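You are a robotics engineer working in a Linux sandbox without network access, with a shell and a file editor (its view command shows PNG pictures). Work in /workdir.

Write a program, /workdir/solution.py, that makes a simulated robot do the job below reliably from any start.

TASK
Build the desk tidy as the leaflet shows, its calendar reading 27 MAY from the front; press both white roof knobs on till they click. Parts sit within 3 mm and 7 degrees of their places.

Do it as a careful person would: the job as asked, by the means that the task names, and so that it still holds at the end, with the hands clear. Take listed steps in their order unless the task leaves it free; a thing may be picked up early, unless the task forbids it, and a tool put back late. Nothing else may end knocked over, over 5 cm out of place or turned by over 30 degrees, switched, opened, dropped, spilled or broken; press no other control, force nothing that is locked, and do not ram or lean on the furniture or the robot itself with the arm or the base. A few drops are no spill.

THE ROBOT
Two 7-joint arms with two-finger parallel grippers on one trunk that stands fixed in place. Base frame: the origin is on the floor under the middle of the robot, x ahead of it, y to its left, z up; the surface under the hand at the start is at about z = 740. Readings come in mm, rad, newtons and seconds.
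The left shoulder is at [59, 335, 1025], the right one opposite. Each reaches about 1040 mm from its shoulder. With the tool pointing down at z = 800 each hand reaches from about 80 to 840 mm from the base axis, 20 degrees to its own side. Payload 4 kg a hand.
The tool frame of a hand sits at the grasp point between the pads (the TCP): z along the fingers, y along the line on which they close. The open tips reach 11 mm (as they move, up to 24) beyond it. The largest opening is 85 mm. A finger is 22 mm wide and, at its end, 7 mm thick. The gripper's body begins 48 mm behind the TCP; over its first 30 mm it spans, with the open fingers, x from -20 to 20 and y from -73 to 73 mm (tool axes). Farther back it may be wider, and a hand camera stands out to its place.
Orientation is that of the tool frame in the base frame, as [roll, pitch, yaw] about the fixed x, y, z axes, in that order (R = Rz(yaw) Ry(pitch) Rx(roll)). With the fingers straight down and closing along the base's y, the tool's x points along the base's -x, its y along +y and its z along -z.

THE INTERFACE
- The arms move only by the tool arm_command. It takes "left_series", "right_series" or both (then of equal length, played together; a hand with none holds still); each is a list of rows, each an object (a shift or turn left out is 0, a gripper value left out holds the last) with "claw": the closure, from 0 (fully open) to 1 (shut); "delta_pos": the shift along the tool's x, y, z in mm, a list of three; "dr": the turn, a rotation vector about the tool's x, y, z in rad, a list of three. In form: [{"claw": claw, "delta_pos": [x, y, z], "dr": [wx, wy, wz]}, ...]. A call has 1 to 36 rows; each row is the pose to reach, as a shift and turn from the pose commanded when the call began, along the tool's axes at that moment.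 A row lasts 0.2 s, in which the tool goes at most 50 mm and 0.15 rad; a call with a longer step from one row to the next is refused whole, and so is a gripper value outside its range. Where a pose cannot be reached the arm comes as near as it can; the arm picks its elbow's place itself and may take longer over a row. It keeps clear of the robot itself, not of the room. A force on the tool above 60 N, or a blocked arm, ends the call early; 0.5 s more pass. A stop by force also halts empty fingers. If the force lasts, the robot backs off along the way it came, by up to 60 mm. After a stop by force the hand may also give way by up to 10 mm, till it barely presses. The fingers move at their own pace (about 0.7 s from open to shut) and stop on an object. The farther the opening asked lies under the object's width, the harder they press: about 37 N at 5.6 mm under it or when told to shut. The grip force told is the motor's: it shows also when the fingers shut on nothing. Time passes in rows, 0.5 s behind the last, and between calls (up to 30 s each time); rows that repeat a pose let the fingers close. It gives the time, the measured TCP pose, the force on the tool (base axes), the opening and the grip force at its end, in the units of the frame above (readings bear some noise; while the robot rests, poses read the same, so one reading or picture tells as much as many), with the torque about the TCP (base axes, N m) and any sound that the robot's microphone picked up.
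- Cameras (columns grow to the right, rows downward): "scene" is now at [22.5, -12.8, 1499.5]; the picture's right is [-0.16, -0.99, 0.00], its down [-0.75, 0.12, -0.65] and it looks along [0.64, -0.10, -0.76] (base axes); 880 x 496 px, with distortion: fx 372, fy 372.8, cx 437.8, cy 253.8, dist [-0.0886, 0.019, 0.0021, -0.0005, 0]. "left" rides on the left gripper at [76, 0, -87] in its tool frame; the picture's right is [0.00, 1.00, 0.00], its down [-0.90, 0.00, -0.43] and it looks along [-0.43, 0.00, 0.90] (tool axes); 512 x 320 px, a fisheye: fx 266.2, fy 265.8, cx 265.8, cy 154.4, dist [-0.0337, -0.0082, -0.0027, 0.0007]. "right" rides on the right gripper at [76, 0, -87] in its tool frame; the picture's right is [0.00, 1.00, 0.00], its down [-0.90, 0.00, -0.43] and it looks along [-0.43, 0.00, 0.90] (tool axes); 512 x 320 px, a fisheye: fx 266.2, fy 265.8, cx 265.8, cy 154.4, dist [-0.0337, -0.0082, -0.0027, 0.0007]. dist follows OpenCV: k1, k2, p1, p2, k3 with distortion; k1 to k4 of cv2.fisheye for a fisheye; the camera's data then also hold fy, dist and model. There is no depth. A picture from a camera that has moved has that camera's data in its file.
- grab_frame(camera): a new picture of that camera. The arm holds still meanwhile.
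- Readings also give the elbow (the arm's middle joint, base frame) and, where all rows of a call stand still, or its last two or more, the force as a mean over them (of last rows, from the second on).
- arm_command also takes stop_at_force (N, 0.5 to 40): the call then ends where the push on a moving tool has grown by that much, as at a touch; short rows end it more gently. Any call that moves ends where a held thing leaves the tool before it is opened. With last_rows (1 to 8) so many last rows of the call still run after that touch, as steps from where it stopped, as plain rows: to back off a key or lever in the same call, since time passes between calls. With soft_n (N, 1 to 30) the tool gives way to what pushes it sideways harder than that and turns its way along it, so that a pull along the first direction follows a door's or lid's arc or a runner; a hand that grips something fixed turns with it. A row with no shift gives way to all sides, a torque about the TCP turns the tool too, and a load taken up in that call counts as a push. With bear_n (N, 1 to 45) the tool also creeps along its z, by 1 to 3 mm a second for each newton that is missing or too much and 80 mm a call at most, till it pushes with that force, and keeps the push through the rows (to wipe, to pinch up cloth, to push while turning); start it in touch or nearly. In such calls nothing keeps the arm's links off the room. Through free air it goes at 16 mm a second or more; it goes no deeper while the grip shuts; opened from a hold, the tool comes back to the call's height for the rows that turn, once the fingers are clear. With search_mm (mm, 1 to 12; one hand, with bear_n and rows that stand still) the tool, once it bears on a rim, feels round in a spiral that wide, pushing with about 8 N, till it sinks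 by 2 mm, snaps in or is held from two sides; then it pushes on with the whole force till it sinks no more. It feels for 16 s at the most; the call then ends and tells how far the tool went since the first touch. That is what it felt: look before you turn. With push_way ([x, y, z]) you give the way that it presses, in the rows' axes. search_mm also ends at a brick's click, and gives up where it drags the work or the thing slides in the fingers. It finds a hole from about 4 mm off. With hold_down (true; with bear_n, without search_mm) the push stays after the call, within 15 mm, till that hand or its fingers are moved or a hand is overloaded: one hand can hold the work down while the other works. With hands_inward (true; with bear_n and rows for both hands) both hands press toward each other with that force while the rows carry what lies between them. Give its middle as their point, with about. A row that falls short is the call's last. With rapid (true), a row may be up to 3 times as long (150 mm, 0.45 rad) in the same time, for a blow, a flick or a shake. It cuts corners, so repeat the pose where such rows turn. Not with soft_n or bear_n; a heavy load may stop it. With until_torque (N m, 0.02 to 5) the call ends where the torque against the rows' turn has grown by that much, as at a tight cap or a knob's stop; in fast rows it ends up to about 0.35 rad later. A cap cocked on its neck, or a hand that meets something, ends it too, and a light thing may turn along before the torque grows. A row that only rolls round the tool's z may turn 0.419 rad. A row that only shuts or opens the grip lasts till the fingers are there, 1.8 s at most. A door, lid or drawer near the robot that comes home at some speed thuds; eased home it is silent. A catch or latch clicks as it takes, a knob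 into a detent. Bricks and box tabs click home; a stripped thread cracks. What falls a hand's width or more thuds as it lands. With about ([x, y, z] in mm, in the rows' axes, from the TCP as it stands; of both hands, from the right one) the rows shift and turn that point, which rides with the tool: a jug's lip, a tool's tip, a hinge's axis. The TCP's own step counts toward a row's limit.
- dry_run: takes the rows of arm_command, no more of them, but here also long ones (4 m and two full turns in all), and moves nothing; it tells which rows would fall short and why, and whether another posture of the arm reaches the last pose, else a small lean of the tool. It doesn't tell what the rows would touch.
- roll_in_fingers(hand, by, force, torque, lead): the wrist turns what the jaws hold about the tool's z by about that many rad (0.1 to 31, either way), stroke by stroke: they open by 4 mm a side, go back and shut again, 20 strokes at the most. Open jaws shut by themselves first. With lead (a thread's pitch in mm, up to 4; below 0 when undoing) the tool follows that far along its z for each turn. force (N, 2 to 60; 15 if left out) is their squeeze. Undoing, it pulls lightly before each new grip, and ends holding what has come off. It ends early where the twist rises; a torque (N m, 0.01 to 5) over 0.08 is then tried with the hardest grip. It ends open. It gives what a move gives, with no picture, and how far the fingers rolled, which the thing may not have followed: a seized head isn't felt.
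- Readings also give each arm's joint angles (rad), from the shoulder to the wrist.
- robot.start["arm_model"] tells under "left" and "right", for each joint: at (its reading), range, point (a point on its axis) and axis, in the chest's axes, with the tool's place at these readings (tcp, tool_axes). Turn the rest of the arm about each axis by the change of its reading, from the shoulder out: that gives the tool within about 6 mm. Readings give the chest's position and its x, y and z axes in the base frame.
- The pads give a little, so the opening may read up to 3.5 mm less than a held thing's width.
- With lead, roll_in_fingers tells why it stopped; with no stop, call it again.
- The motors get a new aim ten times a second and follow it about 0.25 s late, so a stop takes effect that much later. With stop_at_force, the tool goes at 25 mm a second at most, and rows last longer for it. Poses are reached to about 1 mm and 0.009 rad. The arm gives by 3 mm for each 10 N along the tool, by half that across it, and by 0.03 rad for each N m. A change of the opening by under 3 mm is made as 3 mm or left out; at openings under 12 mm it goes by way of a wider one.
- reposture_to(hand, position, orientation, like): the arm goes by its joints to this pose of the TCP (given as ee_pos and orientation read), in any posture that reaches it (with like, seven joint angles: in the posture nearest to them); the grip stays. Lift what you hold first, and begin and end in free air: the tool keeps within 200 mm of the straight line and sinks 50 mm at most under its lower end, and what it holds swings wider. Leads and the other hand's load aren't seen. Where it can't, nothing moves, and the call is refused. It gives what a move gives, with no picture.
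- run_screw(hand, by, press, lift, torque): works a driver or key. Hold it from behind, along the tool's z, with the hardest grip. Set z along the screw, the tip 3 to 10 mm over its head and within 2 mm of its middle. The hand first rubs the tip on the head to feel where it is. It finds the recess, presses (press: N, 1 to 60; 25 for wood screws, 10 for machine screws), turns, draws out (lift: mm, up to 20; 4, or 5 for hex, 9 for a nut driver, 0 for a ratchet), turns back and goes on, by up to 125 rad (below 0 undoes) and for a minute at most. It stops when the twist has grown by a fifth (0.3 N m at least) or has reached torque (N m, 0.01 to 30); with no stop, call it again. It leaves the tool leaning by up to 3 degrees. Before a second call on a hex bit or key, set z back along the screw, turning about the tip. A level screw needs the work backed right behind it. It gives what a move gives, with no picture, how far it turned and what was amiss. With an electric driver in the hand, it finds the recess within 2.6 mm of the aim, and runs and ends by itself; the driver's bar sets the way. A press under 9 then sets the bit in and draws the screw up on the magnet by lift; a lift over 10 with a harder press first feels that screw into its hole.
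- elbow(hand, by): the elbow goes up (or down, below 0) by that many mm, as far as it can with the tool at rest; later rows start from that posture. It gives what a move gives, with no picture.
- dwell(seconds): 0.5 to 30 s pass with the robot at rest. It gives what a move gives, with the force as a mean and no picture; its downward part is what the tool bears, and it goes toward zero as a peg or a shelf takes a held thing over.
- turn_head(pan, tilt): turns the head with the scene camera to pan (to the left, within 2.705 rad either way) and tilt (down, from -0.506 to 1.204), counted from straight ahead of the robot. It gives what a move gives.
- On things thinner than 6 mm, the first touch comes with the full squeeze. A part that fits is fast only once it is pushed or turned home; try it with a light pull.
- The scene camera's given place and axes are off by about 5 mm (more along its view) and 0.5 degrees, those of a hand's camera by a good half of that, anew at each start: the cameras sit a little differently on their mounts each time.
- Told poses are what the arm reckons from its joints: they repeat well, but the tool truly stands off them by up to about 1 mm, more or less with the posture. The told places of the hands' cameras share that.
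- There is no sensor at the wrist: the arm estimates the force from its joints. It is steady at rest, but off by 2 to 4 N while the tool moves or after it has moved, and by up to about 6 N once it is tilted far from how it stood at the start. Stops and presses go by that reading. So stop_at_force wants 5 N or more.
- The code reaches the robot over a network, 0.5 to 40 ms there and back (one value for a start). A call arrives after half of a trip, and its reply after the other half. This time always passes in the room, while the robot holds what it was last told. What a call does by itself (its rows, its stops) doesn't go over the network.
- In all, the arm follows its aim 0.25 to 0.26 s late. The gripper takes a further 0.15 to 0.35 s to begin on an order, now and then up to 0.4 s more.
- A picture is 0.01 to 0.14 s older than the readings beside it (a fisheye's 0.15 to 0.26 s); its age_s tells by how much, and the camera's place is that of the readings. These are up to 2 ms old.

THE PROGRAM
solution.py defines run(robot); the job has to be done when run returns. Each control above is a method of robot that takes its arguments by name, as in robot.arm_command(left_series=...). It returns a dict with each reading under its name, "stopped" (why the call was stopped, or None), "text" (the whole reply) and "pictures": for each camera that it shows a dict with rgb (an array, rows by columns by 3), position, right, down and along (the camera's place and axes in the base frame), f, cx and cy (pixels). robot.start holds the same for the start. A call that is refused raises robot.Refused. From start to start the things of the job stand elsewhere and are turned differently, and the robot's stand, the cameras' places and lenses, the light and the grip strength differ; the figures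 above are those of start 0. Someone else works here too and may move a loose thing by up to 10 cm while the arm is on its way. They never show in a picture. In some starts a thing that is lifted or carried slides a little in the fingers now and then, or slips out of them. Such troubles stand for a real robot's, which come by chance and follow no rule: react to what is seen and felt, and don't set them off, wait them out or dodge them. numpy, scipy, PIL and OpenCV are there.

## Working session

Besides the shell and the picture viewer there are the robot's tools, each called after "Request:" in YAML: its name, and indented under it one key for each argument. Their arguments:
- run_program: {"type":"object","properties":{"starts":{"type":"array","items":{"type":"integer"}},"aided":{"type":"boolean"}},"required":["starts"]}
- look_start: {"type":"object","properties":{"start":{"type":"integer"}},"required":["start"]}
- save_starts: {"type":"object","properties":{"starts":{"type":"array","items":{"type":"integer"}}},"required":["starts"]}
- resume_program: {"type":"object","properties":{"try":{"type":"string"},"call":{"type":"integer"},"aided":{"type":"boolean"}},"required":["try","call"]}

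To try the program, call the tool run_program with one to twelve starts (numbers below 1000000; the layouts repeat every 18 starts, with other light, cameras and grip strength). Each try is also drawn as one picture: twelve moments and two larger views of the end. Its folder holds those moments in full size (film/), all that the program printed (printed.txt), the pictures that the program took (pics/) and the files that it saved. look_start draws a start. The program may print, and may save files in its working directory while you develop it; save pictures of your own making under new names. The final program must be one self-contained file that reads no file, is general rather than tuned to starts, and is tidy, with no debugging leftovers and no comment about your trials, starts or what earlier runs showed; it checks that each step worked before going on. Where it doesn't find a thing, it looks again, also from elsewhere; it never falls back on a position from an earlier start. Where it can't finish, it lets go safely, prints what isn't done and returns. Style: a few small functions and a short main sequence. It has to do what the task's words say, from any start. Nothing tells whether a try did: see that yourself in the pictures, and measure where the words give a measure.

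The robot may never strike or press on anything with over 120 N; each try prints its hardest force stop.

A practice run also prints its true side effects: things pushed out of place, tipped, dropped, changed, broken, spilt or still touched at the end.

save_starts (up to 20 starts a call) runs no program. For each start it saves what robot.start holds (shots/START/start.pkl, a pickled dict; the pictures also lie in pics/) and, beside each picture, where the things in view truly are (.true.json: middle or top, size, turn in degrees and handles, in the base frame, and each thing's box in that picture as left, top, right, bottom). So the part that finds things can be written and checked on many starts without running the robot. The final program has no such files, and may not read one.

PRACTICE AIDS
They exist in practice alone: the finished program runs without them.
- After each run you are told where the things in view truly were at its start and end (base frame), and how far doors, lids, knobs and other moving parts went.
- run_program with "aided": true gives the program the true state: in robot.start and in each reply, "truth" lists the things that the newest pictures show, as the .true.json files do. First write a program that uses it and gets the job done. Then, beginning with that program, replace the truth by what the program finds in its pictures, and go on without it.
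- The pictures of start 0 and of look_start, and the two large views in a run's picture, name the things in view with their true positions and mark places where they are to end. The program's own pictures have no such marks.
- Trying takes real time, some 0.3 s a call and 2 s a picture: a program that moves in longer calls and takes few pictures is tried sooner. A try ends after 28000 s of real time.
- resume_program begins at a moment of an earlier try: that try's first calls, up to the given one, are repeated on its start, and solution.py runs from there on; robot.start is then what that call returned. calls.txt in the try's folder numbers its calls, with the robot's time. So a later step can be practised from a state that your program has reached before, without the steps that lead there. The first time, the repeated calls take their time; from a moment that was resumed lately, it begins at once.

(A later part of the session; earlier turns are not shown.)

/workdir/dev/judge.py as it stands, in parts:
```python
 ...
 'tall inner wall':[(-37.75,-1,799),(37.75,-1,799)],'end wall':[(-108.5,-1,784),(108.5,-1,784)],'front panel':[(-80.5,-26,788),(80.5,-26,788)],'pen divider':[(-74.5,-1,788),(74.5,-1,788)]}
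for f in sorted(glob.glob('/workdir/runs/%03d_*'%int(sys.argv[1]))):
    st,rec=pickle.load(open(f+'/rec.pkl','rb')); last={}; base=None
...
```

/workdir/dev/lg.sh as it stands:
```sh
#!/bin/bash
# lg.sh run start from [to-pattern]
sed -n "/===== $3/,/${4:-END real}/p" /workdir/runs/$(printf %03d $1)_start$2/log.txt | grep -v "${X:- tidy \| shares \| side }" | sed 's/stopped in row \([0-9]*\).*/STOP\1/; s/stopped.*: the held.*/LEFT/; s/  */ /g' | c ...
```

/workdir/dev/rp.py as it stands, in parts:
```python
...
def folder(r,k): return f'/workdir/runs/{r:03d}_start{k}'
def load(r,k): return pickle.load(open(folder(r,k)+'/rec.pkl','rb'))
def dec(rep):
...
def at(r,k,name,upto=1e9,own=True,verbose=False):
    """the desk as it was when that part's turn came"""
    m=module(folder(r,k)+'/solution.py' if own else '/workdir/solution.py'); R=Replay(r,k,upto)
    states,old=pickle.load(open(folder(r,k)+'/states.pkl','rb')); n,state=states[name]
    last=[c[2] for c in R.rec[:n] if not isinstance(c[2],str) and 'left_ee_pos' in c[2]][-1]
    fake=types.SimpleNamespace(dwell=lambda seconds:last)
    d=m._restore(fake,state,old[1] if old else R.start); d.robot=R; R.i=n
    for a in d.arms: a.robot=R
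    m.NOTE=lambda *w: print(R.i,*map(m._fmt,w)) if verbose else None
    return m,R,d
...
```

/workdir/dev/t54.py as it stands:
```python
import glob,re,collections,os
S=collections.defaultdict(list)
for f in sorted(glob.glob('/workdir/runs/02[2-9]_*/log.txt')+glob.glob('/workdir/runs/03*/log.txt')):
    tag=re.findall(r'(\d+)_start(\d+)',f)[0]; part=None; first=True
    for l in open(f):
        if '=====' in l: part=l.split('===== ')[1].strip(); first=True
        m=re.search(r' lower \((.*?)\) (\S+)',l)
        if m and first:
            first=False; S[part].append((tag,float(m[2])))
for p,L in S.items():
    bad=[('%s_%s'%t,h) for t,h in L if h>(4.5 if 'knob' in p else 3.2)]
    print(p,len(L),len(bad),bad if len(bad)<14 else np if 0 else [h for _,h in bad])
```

Request:
run_program:
  starts: [412,413,414,415,416,417,424,426,437,438,439,441]
  aided: true

```text
start 412: the program ran to its end; ended at 1616 s after 993 calls; force stops 0; side effects: none; picture: runs/029_start412/film.png
truly, at the start (base frame, mm): desk tidy base middle [452.0, 224.0, 746.0], turned 59.0 degrees; tidy back wall middle [792.0, 81.0, 783.0], turned -86.0 degrees; tall inner wall middle [735.0, 416.0, 798.0], turned -76.0 degrees; tall inner wall middle [766.0, 293.0, 798.0], turned -76.0 degrees; end wall middle [712.0, 504.0, 783.0], turned -76.0 degrees; end wall middle [745.0, 376.0, 783.0], turned -76.0 degrees; front panel middle [631.0, 451.0, 779.0], turned 104.0 degrees; front panel middle [656.0, 354.0, 779.0], turned -76.0 degrees; pen divider middle [756.0, 333.0, 779.0], turned -76.0 degrees; pen divider middle [723.0, 461.0, 779.0], turned -76.0 degrees; little drawer middle [678.0, -252.0, 758.0], turned 28.0 degrees; calendar shelf middle [478.0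, -206.0, 757.0], turned 10.0 degrees; green month bar middle [598.0, -103.0, 752.0], turned 167.0 degrees; blue month bar middle [592.0, 79.0, 746.0], turned 96.0 degrees; white month bar middle [893.0, -235.0, 746.0], turned 150.0 degrees; pink date cube middle [816.0, -282.0, 764.0], turned 77.0 degrees
truly, at the end (base frame, mm): desk tidy base middle [478.0, 23.0, 746.0], turned -91.0 degrees; tidy back wall middle [502.0, 23.0, 784.0], turned 89.0 degrees; tall inner wall middle [478.0, 61.0, 799.0], turned -91.0 degrees; tall inner wall middle [476.0, -15.0, 799.0], turned -91.0 degrees; end wall middle [478.0, 132.0, 784.0], turned -91.0 degrees; end wall middle [476.0, -86.0, 784.0], turned -90.0 degrees; front panel middle [453.0, 104.0, 788.0], turned 89.0 degrees; front panel middle [451.0, -58.0, 788.0], turned -91.0 degrees; pen divider middle [476.0, -51.0, 788.0], turned 90.0 degrees; pen divider middle [478.0, 97.0, 788.0], turned -91.0 degrees; little drawer middle [463.0, 23.0, 765.0], turned -90.0 degrees; calendar shelf middle [469.0, 23.0, 796.0], turned -91.0 degrees; white month bar middle [448.0, 23.0, 791.0], turned -91.0 degrees; pink date cube middle [459.0, 42.0, 815.0], turned -91.0 degrees; cream date cube middle [458.0, 5.0, 815.0], turned -91.0 degrees; tidy roof middle [468.0, 23.0, 840.0], turned -91.0 degrees
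drawer: it is not as it was

start 413: the program ran to its end; ended at 1678 s after 1048 calls; force stops 0; side effects: none; picture: runs/029_start413/film.png
truly, at the start (base frame, mm): desk tidy base middle [560.0, -65.0, 746.0], turned 167.0 degrees; tidy back wall middle [783.0, 0.0, 783.0], turned -87.0 degrees; tall inner wall middle [642.0, 312.0, 798.0], turned -100.0 degrees; tall inner wall middle [620.0, 188.0, 798.0], turned -100.0 degrees; end wall middle [658.0, 401.0, 783.0], turned -100.0 degrees; end wall middle [635.0, 272.0, 783.0], turned -100.0 degrees; front panel middle [562.0, 387.0, 779.0], turned 80.0 degrees; front panel middle [545.0, 289.0, 779.0], turned -100.0 degrees; pen divider middle [627.0, 228.0, 779.0], turned -100.0 degrees; pen divider middle [651.0, 358.0, 779.0], turned -100.0 degrees; little drawer middle [824.0, -485.0, 752.0], turned -95.0 degrees; calendar shelf middle [746.0, -364.0, 763.0], turned 31.0 degrees; green month bar middle [575.0, 110.0, 746.0], turned -18.0 degrees; blue month bar middle [433.0, -277.0, 746.0], turned 100.0 degrees; white month bar middle [979.0, -279.0, 746.0], turned -39.0 degrees; pink date cube middle [621.0, -294.0, 764.0], turned 104.0 degrees
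truly, at the end (base frame, mm): desk tidy base middle [454.0, -8.0, 746.0], turned -92.0 degrees; tidy back wall middle [478.0, -9.0, 784.0], turned 88.0 degrees; tall inner wall middle [454.0, 29.0, 799.0], turned -93.0 degrees; tall inner wall middle [451.0, -46.0, 799.0], turned -93.0 degrees; end wall middle [458.0, 100.0, 784.0], turned -93.0 degrees; end wall middle [448.0, -117.0, 784.0], turned -92.0 degrees; front panel middle [432.0, 74.0, 788.0], turned 87.0 degrees; front panel middle [425.0, -88.0, 788.0], turned -92.0 degrees; pen divider middle [450.0, -83.0, 788.0], turned -92.0 degrees; pen divider middle [456.0, 66.0, 788.0], turned -93.0 degrees; little drawer middle [438.0, -7.0, 765.0], turned -93.0 degrees; calendar shelf middle [445.0, -8.0, 796.0], turned -92.0 degrees; white month bar middle [423.0, -7.0, 791.0], turned -92.0 degrees; pink date cube middle [434.0, 12.0, 815.0], turned -93.0 degrees; cream date cube middle [434.0, -26.0, 815.0], turned -93.0 degrees; tidy roof middle [445.0, -8.0, 840.0], turned -92.0 degrees
back wall: the fingers missed it
shelf: it is not as it was
white bar: there is no way to grip it as it lies
white bar: its faces cannot be read

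start 414: the program ran to its end; ended at 1500 s after 981 calls; force stops 0; side effects: none; picture: runs/029_start414/film.png
truly, at the start (base frame, mm): desk tidy base middle [582.0, -36.0, 746.0], turned 154.0 degrees; tidy back wall middle [788.0, -48.0, 783.0], turned -88.0 degrees; tall inner wall middle [735.0, 291.0, 798.0], turned -78.0 degrees; tall inner wall middle [762.0, 167.0, 798.0], turned -78.0 degrees; end wall middle [716.0, 380.0, 783.0], turned -78.0 degrees; end wall middle [744.0, 251.0, 783.0], turned -78.0 degrees; front panel middle [632.0, 330.0, 779.0], turned 102.0 degrees; front panel middle [654.0, 232.0, 779.0], turned -78.0 degrees; pen divider middle [753.0, 208.0, 779.0], turned -78.0 degrees; pen divider middle [725.0, 337.0, 779.0], turned -78.0 degrees; little drawer middle [474.0, -411.0, 752.0], turned 178.0 degrees; calendar shelf middle [436.0, -309.0, 757.0], turned 172.0 degrees; green month bar middle [495.0, -209.0, 746.0], turned -139.0 degrees; blue month bar middle [776.0, -400.0, 752.0], turned -6.0 degrees; white month bar middle [749.0, -456.0, 752.0], turned -179.0 degrees; pink date cube middle [616.0, -178.0, 758.0], turned -104.0 degrees
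truly, at the end (base frame, mm): desk tidy base middle [487.0, 12.0, 746.0], turned -97.0 degrees; tidy back wall middle [511.0, 9.0, 784.0], turned -97.0 degrees; tall inner wall middle [491.0, 50.0, 799.0], turned -97.0 degrees; tall inner wall middle [482.0, -25.0, 799.0], turned -97.0 degrees; end wall middle [499.0, 120.0, 784.0], turned -97.0 degrees; end wall middle [474.0, -96.0, 784.0], turned -96.0 degrees; front panel middle [471.0, 96.0, 788.0], turned 83.0 degrees; front panel middle [453.0, -65.0, 788.0], turned -97.0 degrees; pen divider middle [478.0, -62.0, 788.0], turned 84.0 degrees; pen divider middle [495.0, 86.0, 788.0], turned -97.0 degrees; little drawer middle [473.0, 14.0, 765.0], turned -97.0 degrees; calendar shelf middle [479.0, 13.0, 796.0], turned -97.0 degrees; white month bar middle [458.0, 16.0, 791.0], turned -97.0 degrees; pink date cube middle [470.0, 33.0, 815.0], turned -97.0 degrees; cream date cube middle [466.0, -4.0, 815.0], turned -97.0 degrees; tidy roof middle [478.0, 13.0, 840.0], turned -97.0 degrees
left front panel: it slipped out of the fingers
roof: there is no way to grip it as it lies

start 415: the program ran to its end; ended at 1417 s after 946 calls; force stops 0; side effects: none; picture: runs/029_start415/film.png
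truly, at the start (base frame, mm): desk tidy base middle [472.0, -4.0, 746.0], turned 5.0 degrees; tidy back wall middle [668.0, -60.0, 783.0], turned -87.0 degrees; tall inner wall middle [601.0, 281.0, 798.0], turned -91.0 degrees; tall inner wall middle [599.0, 155.0, 798.0], turned -91.0 degrees; end wall middle [603.0, 372.0, 783.0], turned -91.0 degrees; end wall middle [601.0, 240.0, 783.0], turned -91.0 degrees; front panel middle [511.0, 343.0, 779.0], turned 89.0 degrees; front panel middle [509.0, 243.0, 779.0], turned -91.0 degrees; pen divider middle [600.0, 196.0, 779.0], turned -91.0 degrees; pen divider middle [602.0, 328.0, 779.0], turned -91.0 degrees; little drawer middle [752.0, -423.0, 756.0], turned -97.0 degrees; calendar shelf middle [323.0, -364.0, 757.0], turned -10.0 degrees; green month bar middle [544.0, -146.0, 746.0], turned 51.0 degrees; blue month bar middle [439.0, -180.0, 746.0], turned -75.0 degrees; white month bar middle [859.0, -222.0, 746.0], turned 101.0 degrees; pink date cube middle [655.0, -575.0, 758.0], turned -48.0 degrees
truly, at the end (base frame, mm): desk tidy base middle [400.0, 21.0, 746.0], turned -84.0 degrees; tidy back wall middle [424.0, 24.0, 784.0], turned 96.0 degrees; tall inner wall middle [395.0, 58.0, 799.0], turned -84.0 degrees; tall inner wall middle [403.0, -17.0, 799.0], turned -84.0 degrees; end wall middle [387.0, 129.0, 784.0], turned -84.0 degrees; end wall middle [411.0, -87.0, 784.0], turned -83.0 degrees; front panel middle [365.0, 99.0, 788.0], turned 96.0 degrees; front panel middle [384.0, -62.0, 788.0], turned -83.0 degrees; pen divider middle [407.0, -53.0, 788.0], turned -83.0 degrees; pen divider middle [391.0, 95.0, 788.0], turned -84.0 degrees; little drawer middle [385.0, 19.0,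 765.0], turned -84.0 degrees; calendar shelf middle [391.0, 20.0, 796.0], turned -83.0 degrees; white month bar middle [370.0, 17.0, 791.0], turned -83.0 degrees; pink date cube middle [378.0, 37.0, 815.0], turned -83.0 degrees; cream date cube middle [383.0, 0.0, 815.0], turned -84.0 degrees; tidy roof middle [390.0, 20.0, 840.0], turned -84.0 degrees

start 416: the program ran to its end; ended at 1461 s after 934 calls; force stops 0; side effects: none; picture: runs/029_start416/film.png
truly, at the start (base frame, mm): desk tidy base middle [695.0, -43.0, 746.0], turned -89.0 degrees; tidy back wall middle [790.0, 13.0, 783.0], turned -91.0 degrees; tall inner wall middle [682.0, 284.0, 798.0], turned -93.0 degrees; tall inner wall middle [677.0, 157.0, 798.0], turned -93.0 degrees; end wall middle [686.0, 374.0, 783.0], turned -93.0 degrees; end wall middle [681.0, 242.0, 783.0], turned -93.0 degrees; front panel middle [593.0, 348.0, 779.0], turned 87.0 degrees; front panel middle [589.0, 248.0, 779.0], turned -93.0 degrees; pen divider middle [679.0, 199.0, 779.0], turned -93.0 degrees; pen divider middle [685.0, 330.0, 779.0], turned -93.0 degrees; little drawer middle [514.0, -97.0, 752.0], turned -12.0 degrees; calendar shelf middle [475.0, -279.0, 757.0], turned 91.0 degrees; green month bar middle [817.0, -557.0, 746.0], turned 126.0 degrees; blue month bar middle [458.0, 51.0, 746.0], turned -124.0 degrees; white month bar middle [518.0, -518.0, 746.0], turned -154.0 degrees; pink date cube middle [667.0, -332.0, 764.0], turned -174.0 degrees
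truly, at the end (base frame, mm): desk tidy base middle [624.0, -31.0, 746.0], turned -89.0 degrees; tidy back wall middle [648.0, -30.0, 784.0], turned -90.0 degrees; tall inner wall middle [623.0, 7.0, 799.0], turned -90.0 degrees; tall inner wall middle [623.0, -68.0, 799.0], turned -90.0 degrees; end wall middle [622.0, 78.0, 784.0], turned -90.0 degrees; end wall middle [624.0, -139.0, 784.0], turned -89.0 degrees; front panel middle [597.0, 50.0, 788.0], turned 91.0 degrees; front panel middle [599.0, -112.0, 788.0], turned -89.0 degrees; pen divider middle [624.0, -105.0, 788.0], turned -89.0 degrees; pen divider middle [622.0, 44.0, 788.0], turned -90.0 degrees; little drawer middle [610.0, -31.0, 765.0], turned -90.0 degrees; calendar shelf middle [615.0, -31.0, 796.0], turned -90.0 degrees; white month bar middle [594.0, -30.0, 791.0], turned -90.0 degrees; pink date cube middle [604.0, -11.0, 815.0], turned -90.0 degrees; cream date cube middle [604.0, -49.0, 815.0], turned -90.0 degrees; tidy roof middle [614.0, -30.0, 840.0], turned -90.0 degrees
white bar: it slipped out of the fingers
roof: there is no way to grip it as it lies

start 417: the program ran to its end; ended at 1463 s after 935 calls; force stops 0; side effects: none; picture: runs/029_start417/film.png
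truly, at the start (base frame, mm): desk tidy base middle [602.0, 74.0, 746.0], turned -90.0 degrees; tidy back wall middle [716.0, 80.0, 783.0], turned -95.0 degrees; tall inner wall middle [567.0, 413.0, 798.0], turned -81.0 degrees; tall inner wall middle [587.0, 289.0, 798.0], turned -81.0 degrees; end wall middle [552.0, 503.0, 783.0], turned -81.0 degrees; end wall middle [573.0, 373.0, 783.0], turned -81.0 degrees; front panel middle [466.0, 457.0, 779.0], turned 99.0 degrees; front panel middle [482.0, 359.0, 779.0], turned -81.0 degrees; pen divider middle [581.0, 329.0, 779.0], turned -81.0 degrees; pen divider middle [559.0, 459.0, 779.0], turned -81.0 degrees; little drawer middle [672.0, -153.0, 758.0], turned 175.0 degrees; calendar shelf middle [412.0, -374.0, 757.0], turned 108.0 degrees; green month bar middle [557.0, -418.0, 746.0], turned -64.0 degrees; blue month bar middle [429.0, 63.0, 746.0], turned -2.0 degrees; white month bar middle [328.0, -173.0, 746.0], turned 72.0 degrees; pink date cube middle [622.0, -324.0, 764.0], turned 151.0 degrees
truly, at the end (base frame, mm): desk tidy base middle [543.0, 75.0, 746.0], turned -90.0 degrees; tidy back wall middle [567.0, 75.0, 784.0], turned -90.0 degrees; tall inner wall middle [542.0, 113.0, 799.0], turned -90.0 degrees; tall inner wall middle [542.0, 37.0, 799.0], turned -91.0 degrees; end wall middle [542.0, 183.0, 784.0], turned -91.0 degrees; end wall middle [542.0, -34.0, 784.0], turned -90.0 degrees; front panel middle [517.0, 156.0, 788.0], turned 90.0 degrees; front panel middle [517.0, -6.0, 788.0], turned -90.0 degrees; pen divider middle [542.0, 0.0, 788.0], turned -90.0 degrees; pen divider middle [542.0, 150.0, 788.0], turned -90.0 degrees; little drawer middle [528.0, 75.0, 765.0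], turned -90.0 degrees; calendar shelf middle [534.0, 75.0, 796.0], turned -90.0 degrees; white month bar middle [512.0, 76.0, 791.0], turned -90.0 degrees; pink date cube middle [523.0, 94.0, 815.0], turned -90.0 degrees; cream date cube middle [523.0, 58.0, 815.0], turned -90.0 degrees; tidy roof middle [533.0, 76.0, 840.0], turned -90.0 degrees

start 424: the program ran to its end; ended at 1493 s after 945 calls; force stops 0; side effects: none; picture: runs/029_start424/film.png
truly, at the start (base frame, mm): desk tidy base middle [360.0, 64.0, 746.0], turned 12.0 degrees; tidy back wall middle [666.0, -59.0, 783.0], turned -67.0 degrees; tall inner wall middle [516.0, 313.0, 798.0], turned -105.0 degrees; tall inner wall middle [484.0, 191.0, 798.0], turned -105.0 degrees; end wall middle [539.0, 401.0, 783.0], turned -105.0 degrees; end wall middle [505.0, 274.0, 783.0], turned -105.0 degrees; front panel middle [442.0, 395.0, 779.0], turned 75.0 degrees; front panel middle [417.0, 298.0, 779.0], turned -105.0 degrees; pen divider middle [494.0, 231.0, 779.0], turned -105.0 degrees; pen divider middle [528.0, 359.0, 779.0], turned -105.0 degrees; little drawer middle [683.0, -483.0, 758.0], turned -25.0 degrees; calendar shelf middle [491.0, -82.0, 757.0], turned -6.0 degrees; green month bar middle [368.0, -192.0, 746.0], turned -117.0 degrees; blue month bar middle [554.0, -36.0, 746.0], turned -91.0 degrees; white month bar middle [587.0, -408.0, 752.0], turned 17.0 degrees; pink date cube middle [482.0, -271.0, 763.0], turned 35.0 degrees
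truly, at the end (base frame, mm): desk tidy base middle [361.0, 17.0, 746.0], turned -99.0 degrees; tidy back wall middle [385.0, 13.0, 784.0], turned -99.0 degrees; tall inner wall middle [365.0, 54.0, 799.0], turned -99.0 degrees; tall inner wall middle [354.0, -20.0, 799.0], turned -99.0 degrees; end wall middle [376.0, 124.0, 784.0], turned -99.0 degrees; end wall middle [344.0, -90.0, 784.0], turned -98.0 degrees; front panel middle [347.0, 101.0, 788.0], turned 81.0 degrees; front panel middle [323.0, -59.0, 788.0], turned -99.0 degrees; pen divider middle [349.0, -57.0, 788.0], turned -98.0 degrees; pen divider middle [371.0, 91.0, 788.0], turned -99.0 degrees; little drawer middle [346.0, 19.0, 765.0], turned -99.0 degrees; calendar shelf middle [352.0, 18.0, 796.0], turned -99.0 degrees; white month bar middle [331.0, 22.0, 791.0], turned -99.0 degrees; pink date cube middle [345.0, 39.0, 815.0], turned -99.0 degrees; cream date cube middle [339.0, 1.0, 815.0], turned -99.0 degrees; tidy roof middle [351.0, 18.0, 840.0], turned 81.0 degrees
drawer: the fingers missed it
drawer: the fingers missed it
green bar: it is not as it was

start 426: the program ran to its end; ended at 1496 s after 954 calls; force stops 0; side effects: none; picture: runs/029_start426/film.png
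truly, at the start (base frame, mm): desk tidy base middle [572.0, -19.0, 746.0], turned -30.0 degrees; tidy back wall middle [809.0, 41.0, 783.0], turned -81.0 degrees; tall inner wall middle [684.0, 307.0, 798.0], turned -89.0 degrees; tall inner wall middle [686.0, 181.0, 798.0], turned -89.0 degrees; end wall middle [682.0, 398.0, 783.0], turned -89.0 degrees; end wall middle [685.0, 266.0, 783.0], turned -89.0 degrees; front panel middle [590.0, 365.0, 779.0], turned 91.0 degrees; front panel middle [593.0, 265.0, 779.0], turned -89.0 degrees; pen divider middle [686.0, 222.0, 779.0], turned -89.0 degrees; pen divider middle [683.0, 354.0, 779.0], turned -89.0 degrees; little drawer middle [751.0, -388.0, 758.0], turned -20.0 degrees; calendar shelf middle [560.0, -210.0, 757.0], turned -133.0 degrees; green month bar middle [668.0, -377.0, 752.0], turned -52.0 degrees; blue month bar middle [445.0, -353.0, 746.0], turned -146.0 degrees; white month bar middle [541.0, -392.0, 746.0], turned -121.0 degrees; pink date cube middle [754.0, -573.0, 758.0], turned 32.0 degrees
truly, at the end (base frame, mm): desk tidy base middle [477.0, 4.0, 746.0], turned -90.0 degrees; tidy back wall middle [501.0, 4.0, 784.0], turned -90.0 degrees; tall inner wall middle [475.0, 41.0, 799.0], turned -90.0 degrees; tall inner wall middle [476.0, -34.0, 799.0], turned -89.0 degrees; end wall middle [475.0, 112.0, 784.0], turned -90.0 degrees; end wall middle [476.0, -105.0, 784.0], turned -89.0 degrees; front panel middle [450.0, 85.0, 788.0], turned 90.0 degrees; front panel middle [451.0, -78.0, 788.0], turned -90.0 degrees; pen divider middle [476.0, -71.0, 788.0], turned -89.0 degrees; pen divider middle [475.0, 78.0, 788.0], turned -90.0 degrees; little drawer middle [460.0, 3.0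, 765.0], turned -89.0 degrees; calendar shelf middle [468.0, 4.0, 796.0], turned -90.0 degrees; white month bar middle [447.0, 4.0, 791.0], turned -90.0 degrees; pink date cube middle [457.0, 22.0, 815.0], turned -90.0 degrees; cream date cube middle [457.0, -16.0, 815.0], turned -89.0 degrees; tidy roof middle [466.0, 3.0, 840.0], turned -90.0 degrees
roof: there is no way to grip it as it lies

start 437: the program ran to its end; ended at 1742 s after 1081 calls; force stops 0; side effects: none; picture: runs/029_start437/film.png
truly, at the start (base frame, mm): desk tidy base middle [540.0, -95.0, 746.0], turned -130.0 degrees; tidy back wall middle [740.0, -86.0, 783.0], turned -88.0 degrees; tall inner wall middle [695.0, 256.0, 798.0], turned -81.0 degrees; tall inner wall middle [715.0, 131.0, 798.0], turned -81.0 degrees; end wall middle [680.0, 345.0, 783.0], turned -81.0 degrees; end wall middle [701.0, 215.0, 783.0], turned -81.0 degrees; front panel middle [594.0, 300.0, 779.0], turned 99.0 degrees; front panel middle [610.0, 201.0, 779.0], turned -81.0 degrees; pen divider middle [708.0, 172.0, 779.0], turned -81.0 degrees; pen divider middle [687.0, 302.0, 779.0], turned -81.0 degrees; little drawer middle [545.0, -582.0, 752.0], turned -173.0 degrees; calendar shelf middle [667.0, -615.0, 757.0], turned 6.0 degrees; green month bar middle [342.0, -507.0, 746.0], turned -85.0 degrees; blue month bar middle [872.0, -293.0, 746.0], turned 180.0 degrees; white month bar middle [870.0, -524.0, 746.0], turned -17.0 degrees; pink date cube middle [409.0, -395.0, 758.0], turned -95.0 degrees
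truly, at the end (base frame, mm): desk tidy base middle [483.0, -6.0, 746.0], turned -92.0 degrees; tidy back wall middle [507.0, -6.0, 784.0], turned -92.0 degrees; tall inner wall middle [483.0, 32.0, 799.0], turned -92.0 degrees; tall inner wall middle [481.0, -43.0, 799.0], turned -92.0 degrees; end wall middle [485.0, 103.0, 784.0], turned -92.0 degrees; end wall middle [479.0, -114.0, 784.0], turned -92.0 degrees; front panel middle [459.0, 76.0, 788.0], turned 89.0 degrees; front panel middle [455.0, -85.0, 788.0], turned -92.0 degrees; pen divider middle [480.0, -80.0, 788.0], turned 89.0 degrees; pen divider middle [484.0, 69.0, 788.0], turned -92.0 degrees; little drawer middle [468.0, -5.0, 765.0], turned -92.0 degrees; calendar shelf middle [474.0, -5.0, 796.0], turned -92.0 degrees; white month bar middle [453.0, -5.0, 791.0], turned -92.0 degrees; pink date cube middle [464.0, 14.0, 815.0], turned -92.0 degrees; cream date cube middle [463.0, -24.0, 815.0], turned -92.0 degrees; tidy roof middle [474.0, -5.0, 840.0], turned 88.0 degrees
left front panel: it slipped out of the fingers
right divider: it slipped out of the fingers
white bar: it slipped out of the fingers

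start 438: the program ran to its end; ended at 1653 s after 1032 calls; force stops 0; side effects: none; picture: runs/029_start438/film.png
truly, at the start (base frame, mm): desk tidy base middle [576.0, -10.0, 746.0], turned -167.0 degrees; tidy back wall middle [822.0, 31.0, 783.0], turned -84.0 degrees; tall inner wall middle [720.0, 350.0, 798.0], turned -120.0 degrees; tall inner wall middle [657.0, 240.0, 798.0], turned -120.0 degrees; end wall middle [765.0, 428.0, 783.0], turned -120.0 degrees; end wall middle [700.0, 314.0, 783.0], turned -120.0 degrees; front panel middle [670.0, 448.0, 779.0], turned 60.0 degrees; front panel middle [620.0, 361.0, 779.0], turned -120.0 degrees; pen divider middle [678.0, 276.0, 779.0], turned -120.0 degrees; pen divider middle [743.0, 390.0, 779.0], turned -120.0 degrees; little drawer middle [953.0, -305.0, 752.0], turned 175.0 degrees; calendar shelf middle [831.0, -474.0, 757.0], turned 97.0 degrees; green month bar middle [487.0, -293.0, 746.0], turned -14.0 degrees; blue month bar middle [742.0, 7.0, 746.0], turned -94.0 degrees; white month bar middle [556.0, -471.0, 746.0], turned 170.0 degrees; pink date cube middle [664.0, -184.0, 764.0], turned 108.0 degrees
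truly, at the end (base frame, mm): desk tidy base middle [480.0, 4.0, 746.0], turned -88.0 degrees; tidy back wall middle [505.0, 5.0, 784.0], turned 92.0 degrees; tall inner wall middle [478.0, 42.0, 799.0], turned -88.0 degrees; tall inner wall middle [481.0, -34.0, 799.0], turned -88.0 degrees; end wall middle [476.0, 112.0, 784.0], turned -88.0 degrees; end wall middle [484.0, -104.0, 784.0], turned -88.0 degrees; front panel middle [452.0, 84.0, 788.0], turned 92.0 degrees; front panel middle [458.0, -78.0, 788.0], turned -88.0 degrees; pen divider middle [483.0, -71.0, 788.0], turned -87.0 degrees; pen divider middle [477.0, 78.0, 788.0], turned -88.0 degrees; little drawer middle [466.0, 4.0, 765.0], turned -89.0 degrees; calendar shelf middle [472.0, 3.0, 796.0], turned -88.0 degrees; white month bar middle [450.0, 3.0, 791.0], turned -88.0 degrees; pink date cube middle [460.0, 23.0, 815.0], turned -88.0 degrees; cream date cube middle [462.0, -16.0, 815.0], turned -88.0 degrees; tidy roof middle [470.0, 3.0, 840.0], turned 92.0 degrees
right front panel: it slipped out of the fingers
left divider: it slipped out of the fingers
roof: there is no way to grip it as it lies

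start 439: the program ran to its end; ended at 1489 s after 960 calls; force stops 0; side effects: none; picture: runs/029_start439/film.png
truly, at the start (base frame, mm): desk tidy base middle [479.0, 92.0, 746.0], turned -177.0 degrees; tidy back wall middle [687.0, 47.0, 783.0], turned -93.0 degrees; tall inner wall middle [593.0, 407.0, 798.0], turned -64.0 degrees; tall inner wall middle [649.0, 293.0, 798.0], turned -64.0 degrees; end wall middle [554.0, 488.0, 783.0], turned -64.0 degrees; end wall middle [611.0, 370.0, 783.0], turned -64.0 degrees; front panel middle [484.0, 420.0, 779.0], turned 116.0 degrees; front panel middle [528.0, 330.0, 779.0], turned -64.0 degrees; pen divider middle [630.0, 330.0, 779.0], turned -64.0 degrees; pen divider middle [573.0, 449.0, 779.0], turned -64.0 degrees; little drawer middle [567.0, -213.0, 758.0], turned -82.0 degrees; calendar shelf middle [513.0, -37.0, 757.0], turned -161.0 degrees; green month bar middle [500.0, -470.0, 746.0], turned 113.0 degrees; blue month bar middle [531.0, -137.0, 752.0], turned -1.0 degrees; white month bar middle [725.0, -264.0, 749.0], turned -4.0 degrees; pink date cube middle [416.0, -337.0, 761.0], turned 34.0 degrees
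truly, at the end (base frame, mm): desk tidy base middle [395.0, 57.0, 746.0], turned -98.0 degrees; tidy back wall middle [419.0, 54.0, 784.0], turned -98.0 degrees; tall inner wall middle [399.0, 95.0, 799.0], turned -98.0 degrees; tall inner wall middle [389.0, 20.0, 799.0], turned -98.0 degrees; end wall middle [408.0, 165.0, 784.0], turned -98.0 degrees; end wall middle [380.0, -50.0, 784.0], turned -97.0 degrees; front panel middle [380.0, 141.0, 788.0], turned 82.0 degrees; front panel middle [359.0, -19.0, 788.0], turned -97.0 degrees; pen divider middle [384.0, -16.0, 788.0], turned -98.0 degrees; pen divider middle [404.0, 132.0, 788.0], turned -98.0 degrees; little drawer middle [381.0, 60.0, 765.0], turned -98.0 degrees; calendar shelf middle [386.0, 59.0, 796.0], turned -98.0 degrees; white month bar middle [364.0, 61.0, 791.0], turned -97.0 degrees; pink date cube middle [378.0, 78.0, 815.0], turned -97.0 degrees; cream date cube middle [373.0, 42.0, 815.0], turned -98.0 degrees; tidy roof middle [385.0, 60.0, 840.0], turned -97.0 degrees
green bar: there is no way to grip it as it lies

start 441: the program ran to its end; ended at 1517 s after 975 calls; force stops 0; side effects: none; picture: runs/029_start441/film.png
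truly, at the start (base frame, mm): desk tidy base middle [551.0, 13.0, 746.0], turned -90.0 degrees; tidy back wall middle [662.0, -5.0, 783.0], turned -96.0 degrees; tall inner wall middle [661.0, 347.0, 798.0], turned -86.0 degrees; tall inner wall middle [669.0, 221.0, 798.0], turned -86.0 degrees; end wall middle [655.0, 438.0, 783.0], turned -86.0 degrees; end wall middle [663.0, 306.0, 783.0], turned -86.0 degrees; front panel middle [565.0, 401.0, 779.0], turned 94.0 degrees; front panel middle [572.0, 301.0, 779.0], turned -86.0 degrees; pen divider middle [666.0, 262.0, 779.0], turned -86.0 degrees; pen divider middle [658.0, 394.0, 779.0], turned -86.0 degrees; little drawer middle [373.0, -62.0, 752.0], turned 46.0 degrees; calendar shelf middle [845.0, -239.0, 757.0], turned -82.0 degrees; green month bar middle [404.0, -191.0, 746.0], turned 153.0 degrees; blue month bar middle [429.0, 19.0, 746.0], turned -7.0 degrees; white month bar middle [553.0, -216.0, 752.0], turned 156.0 degrees; pink date cube middle [684.0, -477.0, 758.0], turned -95.0 degrees
truly, at the end (base frame, mm): desk tidy base middle [553.0, 13.0, 746.0], turned -90.0 degrees; tidy back wall middle [577.0, 13.0, 784.0], turned -90.0 degrees; tall inner wall middle [552.0, 51.0, 799.0], turned -90.0 degrees; tall inner wall middle [553.0, -24.0, 799.0], turned -90.0 degrees; end wall middle [552.0, 122.0, 784.0], turned -90.0 degrees; end wall middle [553.0, -95.0, 784.0], turned -90.0 degrees; front panel middle [527.0, 94.0, 788.0], turned 90.0 degrees; front panel middle [528.0, -68.0, 788.0], turned -90.0 degrees; pen divider middle [553.0, -61.0, 788.0], turned -90.0 degrees; pen divider middle [552.0, 88.0, 788.0], turned -90.0 degrees; little drawer middle [538.0, 13.0, 765.0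], turned -90.0 degrees; calendar shelf middle [545.0, 13.0, 796.0], turned -90.0 degrees; white month bar middle [523.0, 13.0, 791.0], turned -90.0 degrees; pink date cube middle [534.0, 33.0, 815.0], turned -90.0 degrees; cream date cube middle [534.0, -6.0, 815.0], turned -90.0 degrees; tidy roof middle [544.0, 13.0, 840.0], turned -90.0 degrees
shelf: the fingers missed it
green bar: there is no way to grip it as it lies
white bar: it is not as it was
```

```bash
cd /workdir/dev; python3 judge.py 29 | cut -c1-300; python3 t54.py | cut -c1-250 | grep "shelf\|white"; grep -h "END real" ../runs/029_*/log.txt | awk '{printf "%d ", $4}'
```

```text
412
413
414
415
416
417
424
426 | little drawer@953 [ 1. -3.  0.] 1 tilt 0
437
438
439
441
shelf 34 4 [('027_322', 72.26), ('027_323', 57.92), ('028_405', 12.3), ('028_411', 10.41)]
white bar 31 3 [('027_313', 6.44), ('028_405', 6.23), ('028_410', 6.99)]
3489 3786 3548 3434 3250 3493 3356 3357 3686 3557 3442 3368 
```

```bash
cd /workdir/dev; cat > t55.py <<'E'
# mean true offset of a part from the base, per stage of the job
from rp import *
import glob,re
name=sys.argv[2]
for f in sorted(glob.glob('/workdir/runs/%03d_*'%int(sys.argv[1]))):
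    st,rec=pickle.load(open(f+'/rec.pkl','rb')); states=pickle.load(open(f+'/states.pkl','rb'))[0]
    marks=[(n,s[0]) for n,s in states.items()]+[('end',len(rec))]; out=[]
    for (n,a),(_,b) in zip(marks,marks[1:]):
        v=None
        for _,kw,rep in rec[a:b]:
            if isinstance(rep,str): continue
            T=rep.get('truth',[]); B=[t for t in T if t['name']=='desk tidy base']; D=[t for t in T if t['name']==name]
            if B and D:
                d=np.subtract(D[0]['centre'],B[0]['centre'])[:2]
                if np.linalg.norm(d)<45: v=np.linalg.norm(d)
        if v: out.append('%s %.1f'%(n[:5],v))
    print(f[-3:],*out,sep=' | ')
E
python3 t55.py 29 "little drawer"; X=zzz ./lg.sh 29 426 drawer "=====.shelf"; grep -h "SITS drawer" ../runs/029_*/log.txt | cut -c1-100
```

```text
412 | drawe 14.0 | shelf 14.0 | green 14.0 | blue  14.0 | white 15.0 | pink  15.0 | cream 15.0 | roof 15.0 | left  15.0 | right 15.0 | flowe 15.0
413 | drawe 16.0 | shelf 16.0 | green 16.0 | blue  16.0 | white 16.0 | pink  16.0 | cream 16.0 | roof 16.0 | left  16.0 | right 16.0 | flowe 16.0
414 | drawe 14.0 | shelf 14.0 | green 14.0 | blue  14.0 | white 14.0 | pink  14.0 | cream 14.0 | roof 14.0 | left  14.1 | right 14.1 | flowe 14.1
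415 | drawe 15.1 | shelf 15.1 | green 15.1 | blue  15.1 | white 15.1 | pink  15.1 | cream 15.1 | roof 15.1 | left  15.1 | right 15.1 | flowe 15.1
416 | drawe 14.0 | shelf 14.0 | green 14.0 | blue  14.0 | white 14.0 | pink  14.0 | cream 14.0 | roof 14.0 | left  14.0 | right 14.0 | flowe 14.0
417 | drawe 15.0 | shelf 15.0 | green 15.0 | blue  15.0 | white 15.0 | pink  15.0 | cream 15.0 | roof 15.0 | left  15.0 | right 15.0 | flowe 15.0
424 | drawe 15.1 | shelf 15.0 | green 15.0 | blue  15.0 | white 14.0 | pink  14.0 | cream 14.0 | roof 14.1 | left  15.1 | right 15.1 | flowe 15.1
426 | drawe 16.0 | shelf 16.0 | green 16.0 | blue  16.0 | white 16.0 | pink  16.0 | cream 16.0 | roof 16.0 | left  16.0 | right 17.0 | flowe 17.0
437 | drawe 14.0 | shelf 14.0 | green 14.0 | blue  14.0 | white 15.0 | pink  15.0 | cream 15.0 | roof 15.0 | left  15.0 | right 15.0 | flowe 15.0
438 | drawe 15.0 | shelf 15.0 | green 15.0 | blue  15.0 | white 15.0 | pink  15.0 | cream 15.0 | roof 15.0 | left  14.0 | right 14.0 | flowe 14.0
439 | drawe 15.1 | shelf 15.1 | green 15.1 | blue  15.1 | white 15.1 | pink  15.1 | cream 15.1 | roof 15.1 | left  14.1 | right 14.3 | flowe 14.3
441 | drawe 14.0 | shelf 14.0 | green 15.0 | blue  15.0 | white 15.0 | pink  15.0 | cream 15.0 | roof 15.0 | left  15.0 | right 15.0 | flowe 15.0
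409@644 ===== drawer
416@654 settle drawer 0.91 0.91 0.68 [ 751.46 -388.3 758.05] [-0. 0. 1.]
416@654 plan drawer right slack 0.00 w 63 final True tilts [15. 15.]
419@659 settle drawer 0.90 0.84 0.68 [ 751.57 -388.4 758.12] [-0. 0. 1.]
422@666 grip 63 62.80
432@685 tidy 0.77 [0.7 0.8 0.8 0.7 0.7 0.7 1. 1. 0.7 0.8] [476.84 3.62 753.09] -89.73
436@692 tidy 0.75 [0.7 0.8 0.7 0.7 0.7 0.7 1. 0.9 0.7 0.8] [476.74 3.67 753.29] -89.76
438@693 held [0.83 0.86 0.86] 0.64 [ 0. -0. -0. 0. 0. -0.]
440@702 lower (0,0) 0.61 [-2.3 0.4 7.2] None
450@723 push [ 0.03 -0.27 0.45] None
457@729 tidy 0.84 [1. 0.9 0.7 0.8 0.7 0.7 0.9 0.9 0.7 0.8] [477.37 3.48 753.55] -90.06
457@729 SITS drawer 0.92 [-0.01 -1.6 0.04 -0.04 -0.2 0.91]
457@729 ===== shelf
510@845 SITS drawer 0.93 [-0.45 -0.55  0.64 -0.14  0.41  1.39]
479@768 SITS drawer 0.89 [ 0.32 -1.61  0.08  0.21  0.05 -0.27]
511@817 SITS drawer 0.91 [ 0.16 -0.24  0.33 -0.33  0.27 -0.02]
462@707 SITS drawer 0.93 [ 0.19 -0.84  0.38 -0.06  0.07 -0.77]
458@741 SITS drawer 0.96 [ 0.09  0.23 -0.18 -0.19  0.39 -0.13]
461@740 SITS drawer 0.94 [ 0.54 -1.07  0.63 -0.5   0.21 -0.14]
482@770 SITS drawer 0.93 [ 0.27 -0.66  0.22 -0.41  0.17 -0.23]
457@729 SITS drawer 0.92 [-0.01 -1.6   0.04 -0.04 -0.2   0.91]
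543@917 SITS drawer 0.90 [ 0.29 -0.29  0.48 -0.08  0.18 -0.52]
540@907 SITS drawer 0.92 [-0.72 -0.13 -0.59  0.08  0.5  -0.8 ]
456@738 SITS drawer 0.90 [ 0.71 -0.83  0.57 -0.01  0.01  0.25]
450@722 SITS drawer 0.88 [-0.09 -0.27 -0.16  0.43  0.7  -0.6 ]
```

```bash
cd /workdir/dev; for k in 412 413 414 415 416 417 424 426 437 438 439 441; do echo -n "$k snaps $(grep -c 'SOUND.*snap' ../runs/029_start$k/log.txt) "; grep "SITS.*flower" ../runs/029_start$k/log.txt | tail -1 | cut -c1-90; done; ./lg.sh 29 413 "back wall" "=====.left tall" | head -20; ./lg.sh 29 413 "white bar" "=====.pink"; ./lg.sh 29 424 "drawer" "=====.shelf" | head -24; ./lg.sh 29 441 "shelf" "=====.green" | head -10
```

```text
412 snaps 2 991@1608 SITS flower 0.90 [ 0.01  0.18 -0.99 -0.05 -0.13 -0.68]
413 snaps 2 1046@1670 SITS flower 0.78 [-0.34  0.45 -0.47  0.14  0.13  0.33]
414 snaps 2 979@1492 SITS flower 0.81 [-0.92  0.27 -1.28  0.21  0.23  0.73]
415 snaps 2 944@1408 SITS flower 0.82 [-0.19  0.59 -0.8   0.5  -0.06 -0.46]
416 snaps 2 932@1451 SITS flower 0.83 [-0.44  0.16 -1.02 -0.03 -0.03 -0.21]
417 snaps 2 933@1454 SITS flower 0.76 [-0.77 -0.31 -0.85  0.09 -0.12 -0.46]
424 snaps 2 942@1484 SITS flower 0.83 [ 0.31  0.06 -0.72 -0.38 -0.39  0.1 ]
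426 snaps 3 952@1488 SITS flower 0.87 [ 0.28 -0.24 -1.23  0.39 -0.05  0.29]
437 snaps 2 1079@1734 SITS flower 0.86 [-0.24  0.49 -0.95  0.07 -0.17 -0.16]
438 snaps 2 1030@1646 SITS flower 0.80 [ 0.35 -0.25 -0.55 -0.06  0.17 -0.09]
439 snaps 2 958@1481 SITS flower 0.74 [-0.92 -0.33 -1.01 -0.28  0.09 -0.33]
441 snaps 2 973@1508 SITS flower 0.81 [-0.15  1.01 -1.17  0.56  0.22 -0.54]
37@99 ===== back wall
43@113 settle back wall 0.82 0.79 0.97 [781.34 1.2 782.98] [-0. -0. 1.]
43@113 plan back wall right slack -15.00 w 6 final True tilts [30. 30.]
46@118 settle back wall 0.76 0.66 0.95 [780.6 1.06 781.89] [0. 0.05 1. ]
48@122 missed STOP10
50@124 MISHAP the fingers missed it
57@132 settle back wall 0.87 0.85 0.97 [781.85 1.56 783.1 ] [0. 0. 1.]
57@132 plan back wall left slack 15.00 w 6 final True tilts [30. 30.]
61@144 settle back wall 0.78 0.66 0.97 [781.99 1.5 782.03] [0. 0.04 1. ]
64@150 grip 6 6.10
80@171 held [0.53 0.73 0.74] 0.92 [-1.9 -1.34 0.05 -0.48 -0.01 0.62]
82@176 lower (0,0) 0.24 [0.5 0. 3.4] None
90@183 SITS back wall 0.82 [-0.11 -0.17 -0.11 -0.5 0.28 -0.06]
90@183 drag 12 gaps [12, 58, 41, 32] [452.17 -6.41 267.51]
90@183 dragging right 14 14 -27.79
95@197 grip 6 6.10
104@209 drag 1 gaps [36] [452.32 -8.19 -92.75]
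104@209 ===== left tall wall
658@1066 ===== white bar
666@1076 settle white bar 0.98 0.98 0.60 [ 978.43 -276.71 745.3 ] [-0. 0.05 1. ]
666@1076 prints white bar 0.81 0.01 0
666@1076 draw white bar right False [-84.57 -30.78 0. ] 49.27
672@1089 drawn [-84.58 -29.64 0.23] [ 1. -0.3 3.9] None
673@1090 MISHAP there is no way to grip it as it lies
682@1102 settle white bar 0.62 0.60 0.42 [ 914.4 -309.92 746.8 ] [0. 0.06 1. ]
682@1102 prints white bar -0.14 -0.15 4
685@1106 prints white bar -0.14 -0.15 4
690@1115 prints white bar -0.37 -0.38 4
695@1128 prints white bar -0.37 -0.38 4
698@1137 prints white bar -0.50 -0.50 4
698@1137 MISHAP its faces cannot be read
704@1141 settle white bar 0.84 0.75 0.61 [ 933.18 -319.92 745.98] [-0. 0. 1.]
704@1141 prints white bar 0.87 -0.05 0
704@1141 plan white bar right slack 0.00 w 12.00 final False tilts [35. 35.]
707@1145 settle white bar 0.93 0.82 0.64 [ 933.61 -319.49 745.24] [0. 0.06 1. ]
710@1150 grip 12.00 12.50
717@1164 held [0.5 0.71 0.71] 0.66 [ 2.06 1.21 0.31 0.11 0.13 -0.39]
730@1182 settle white bar 0.91 0.89 0.58 [408.86 244.07 745.98] [-0. 0. 1.]
730@1182 prints white bar 0.78 -0.01 0
730@1182 plan white bar left slack 0.00 w 12 final True tilts [0. 1.]
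733@1186 settle white bar 0.86 0.79 0.62 [408.89 244.18 746. ] [-0. 0. 1.]
736@1190 grip 12 12.00
755@1224 held [0.74 0.82 0.84] 0.48 [ 0.66 -0.24 -0.1 -0.03 0.07 0.26]
757@1232 lower (0,0) 0.12 [ 0.1 1.2 -1.1] None
766@1252 push [ 0.15 -0.74 0.06] None
773@1258 prints white bar 0.67 0.01 0
773@1258 SITS white bar 0.92 [-0.07 0.09 -0.12 0.69 -0.25 -0.01]
773@1258 ===== pink cube
406@626 ===== drawer
413@636 settle drawer 0.90 0.85 0.73 [ 683.96 -482.1 758.1 ] [-0. 0. 1.]
413@636 plan drawer right slack -15.00 w 63 final True tilts [15. 15.]
416@641 settle drawer 0.88 0.84 0.73 [ 684.03 -482.02 758.12] [-0. 0. 1.]
419@652 grip 63 67.60
419@652 missed None 0.22
421@654 MISHAP the fingers missed it
427@659 settle drawer 0.89 0.87 0.76 [ 683.09 -480.02 758.11] [0. 0. 1.]
427@659 plan drawer right slack -15.00 w 63 final True tilts [15. 15.]
430@672 settle drawer 0.83 0.77 0.81 [ 683. -480.35 758.2 ] [0. 0. 1.]
433@683 grip 63 67.60
433@683 missed None 0.53
435@686 MISHAP the fingers missed it
441@691 settle drawer 0.87 0.81 0.83 [ 680.55 -479.64 758.11] [-0. -0. 1.]
441@691 plan drawer right slack 0.00 w 63 final True tilts [15. 15.]
444@695 settle drawer 0.87 0.84 0.86 [ 680.69 -479.46 758.21] [-0. 0. 1.]
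447@706 grip 63 63.20
463@732 held [0.38 0.79 0.79] 0.64 [-0.02 -1.23 0.54 0.09 0.63 0.15]
465@740 lower (0,0) 0.94 [-1.5 -0.7 6.6] None
475@764 push [ 0.27 -0.39 -0.1 ] None
482@770 SITS drawer 0.93 [ 0.27 -0.66 0.22 -0.41 0.17 -0.23]
482@770 ===== shelf
450@722 ===== shelf
459@740 settle shelf 0.85 0.83 0.94 [ 845.49 -238.23 757.04] [ 0. -0. 1.]
459@740 plan shelf right slack 15.00 w 74.00 final False tilts [20. 20.]
464@750 settle shelf 0.88 0.85 0.95 [ 845.38 -238.29 757.12] [ 0. -0. 1.]
467@759 STOPPED arm_command STOP1
467@759 grip 74.00 0.00
467@759 missed STOP1
469@762 MISHAP the fingers missed it
475@767 settle shelf 0.95 0.91 0.95 [ 866.26 -217.09 756.95] [ 0. -0. 1.]
475@767 plan shelf right slack -30.00 w 5.90 final False tilts [35. 35.]
```

```bash
cd /workdir/dev; grep -h " travel " ../runs/029_*/log.txt | sed 's/np.float64//g' | cut -c1-150 | head -40; grep -h "REFUSED\|STOPPED" ../runs/029_*/log.txt | cut -c1-170 | head -30
```

```text
634@1046 travel right [((-5.3), 3), ((-5.3), 3), ((-5.3), 3), ((-5.3), 3), ((-3.4), 3), ((-3.2), 3)]
646@1070 travel right [((-6.0), 3), ((-6.0), 3), ((-6.0), 3), ((-6.0), 3), ((-3.3), 3), ((-0.1), 3)]
715@1180 travel right [((-3.0), 3), ((-3.0), 3), ((-3.0), 3), ((-3.0), 3), ((-1.2), 3), ((-0.6), 3)]
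727@1203 travel right [((-14.8), 3), ((-5.8), 3), ((-5.8), 3), ((-5.8), 3), ((-5.8), 3), ((-3.3), 3), ((-0.6), 3)]
292@476 travel right []
301@501 travel left [((-3.5), 1), ((-3.5), 1), ((-3.9), 2), ((-13.4), 2)]
813@1253 travel right [((-4.9), 3), ((-4.9), 3), ((-4.9), 3), ((-4.9), 3), ((-4.2), 3), ((-2.8), 3)]
314@485 travel right [((-0.4), 1), ((-0.4), 1), ((-0.4), 1), ((-0.4), 1), ((-0.4), 2), ((-12.8), 3), ((-12.8), 3), ((-12.8), 3), ((-12.8), 3), ((-12.8
648@977 travel right [((-1.9), 3), ((-1.6), 3), ((-7.4), 3), ((-7.4), 3), ((-4.0), 3), ((-1.4), 3), ((-0.9), 3), ((-0.8), 3), ((-8.0), 3), ((-4.0), 3)
268@438 travel right [((-4.7), 3), ((-4.7), 3), ((-4.7), 3), ((-4.7), 3), ((-5.4), 3), ((-5.5), 3)]
286@468 travel right [((-4.9), 3), ((-4.9), 3), ((-4.9), 3), ((-4.9), 3), ((-4.6), 3), ((-4.3), 3)]
312@504 travel right [((-1.1), 1), ((-1.1), 1), ((-1.1), 1), ((-1.1), 1), ((-1.6), 2), ((-2.9), 3), ((-1.4), 3), ((-1.4), 3), ((-1.4), 3), ((-1.4), 3)
328@529 travel right [((-2.2), 1), ((-2.2), 1), ((-2.2), 1), ((-2.2), 1), ((-2.2), 2), ((-2.6), 3), ((-1.5), 3), ((-1.5), 3), ((-1.5), 3), ((-1.5), 3)
333@574 travel right [((-8.9), 3), ((-8.9), 3), ((-8.9), 3), ((-8.9), 3), ((-8.9), 3), ((-7.8), 3), ((-3.3), 3), ((-3.3), 3), ((-3.3), 3), ((-3.3), 3)
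351@603 travel right [((-7.1), 3), ((-7.1), 3), ((-7.1), 3), ((-7.1), 3), ((-7.1), 3), ((-7.4), 3), ((-4.4), 3), ((-4.4), 3), ((-4.4), 3), ((-4.4), 3)
395@667 travel right [((-11.4), 1), ((-11.4), 1), ((-11.4), 1), ((-11.4), 1), ((-9.5), 2), ((-8.8), 3), ((-1.8), 3), ((-1.8), 3), ((-1.8), 3), ((-1.8)
908@1471 travel left [((-8.5), 1), ((-8.5), 1), ((-8.5), 1), ((-8.5), 1), ((-9.2), 2), ((-4.8), 3), ((-4.8), 3), ((-4.8), 3), ((-4.8), 3), ((-4.8), 3)
925@1494 travel left [((-5.6), 1), ((-5.6), 1), ((-5.6), 1), ((-5.6), 1), ((-7.6), 2), ((-3.1), 3), ((-3.1), 3), ((-3.1), 3), ((-3.1), 3), ((-3.1), 3)
480@772 travel right [((-6.2), 3), ((-6.2), 3), ((-6.2), 3), ((-6.2), 3), ((-6.2), 3), ((-6.2), 3), ((-2.6), 3)]
482@779 travel right []
483@785 travel right []
544@891 travel left [((-9.8), 1), ((-9.8), 1), ((-9.8), 1), ((-9.8), 1), ((-5.0), 2), ((-14.9), 3), ((-14.9), 3), ((-14.9), 3), ((-14.9), 3), ((-14.9)
561@918 travel left [((-4.5), 1), ((-4.5), 1), ((-4.5), 1), ((-4.5), 1), ((-8.1), 2), ((-10.4), 3), ((-10.4), 3), ((-10.4), 3), ((-10.4), 3), ((-10.4)
760@1261 REFUSED reposture_to it found no way there; nothing moved
51@116 REFUSED reposture_to it found no way there; nothing moved
52@116 REFUSED reposture_to it found no way there; nothing moved
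53@116 REFUSED reposture_to it found no way there; nothing moved
272@437 STOPPED arm_command stopped in row 4 (left hand): the held thing left the tool; the commanded pose is now the measured one
626@997 STOPPED arm_command stopped in row 2 (right hand): the held thing left the tool; the commanded pose is now the measured one
929@1462 REFUSED reposture_to it found no way there; nothing moved
931@1465 REFUSED reposture_to it found no way there; nothing moved
933@1466 REFUSED reposture_to it found no way there; nothing moved
935@1466 REFUSED reposture_to it found no way there; nothing moved
281@479 STOPPED arm_command stopped in row 4 (left hand): the held thing left the tool; the commanded pose is now the measured one
450@753 STOPPED arm_command stopped in row 2 (left hand): the held thing left the tool; the commanded pose is now the measured one
697@1172 REFUSED reposture_to it found no way there; nothing moved
699@1174 REFUSED reposture_to it found no way there; nothing moved
701@1175 REFUSED reposture_to it found no way there; nothing moved
703@1176 REFUSED reposture_to it found no way there; nothing moved
741@1234 STOPPED reposture_to stopped (right hand): the held thing left the tool; the commanded pose is now the measured one
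799@1333 REFUSED reposture_to it found no way there; nothing moved
801@1335 REFUSED reposture_to it found no way there; nothing moved
803@1336 REFUSED reposture_to it found no way there; nothing moved
805@1337 REFUSED reposture_to it found no way there; nothing moved
308@530 STOPPED arm_command stopped in row 3 (left hand): the held thing left the tool; the commanded pose is now the measured one
380@645 STOPPED arm_command stopped in row 2 (left hand): the held thing left the tool; the commanded pose is now the measured one
897@1455 REFUSED reposture_to it found no way there; nothing moved
898@1455 REFUSED reposture_to it found no way there; nothing moved
482@779 STOPPED reposture_to stopped (right hand): the arm was blocked (upper arm on something outside); the commanded pose is now the measured one
483@785 STOPPED reposture_to stopped (right hand): the arm was blocked (upper arm on something outside); the commanded pose is now the measured one
467@759 STOPPED arm_command stopped in row 1 (right hand): the held thing left the tool; the commanded pose is now the measured one
```

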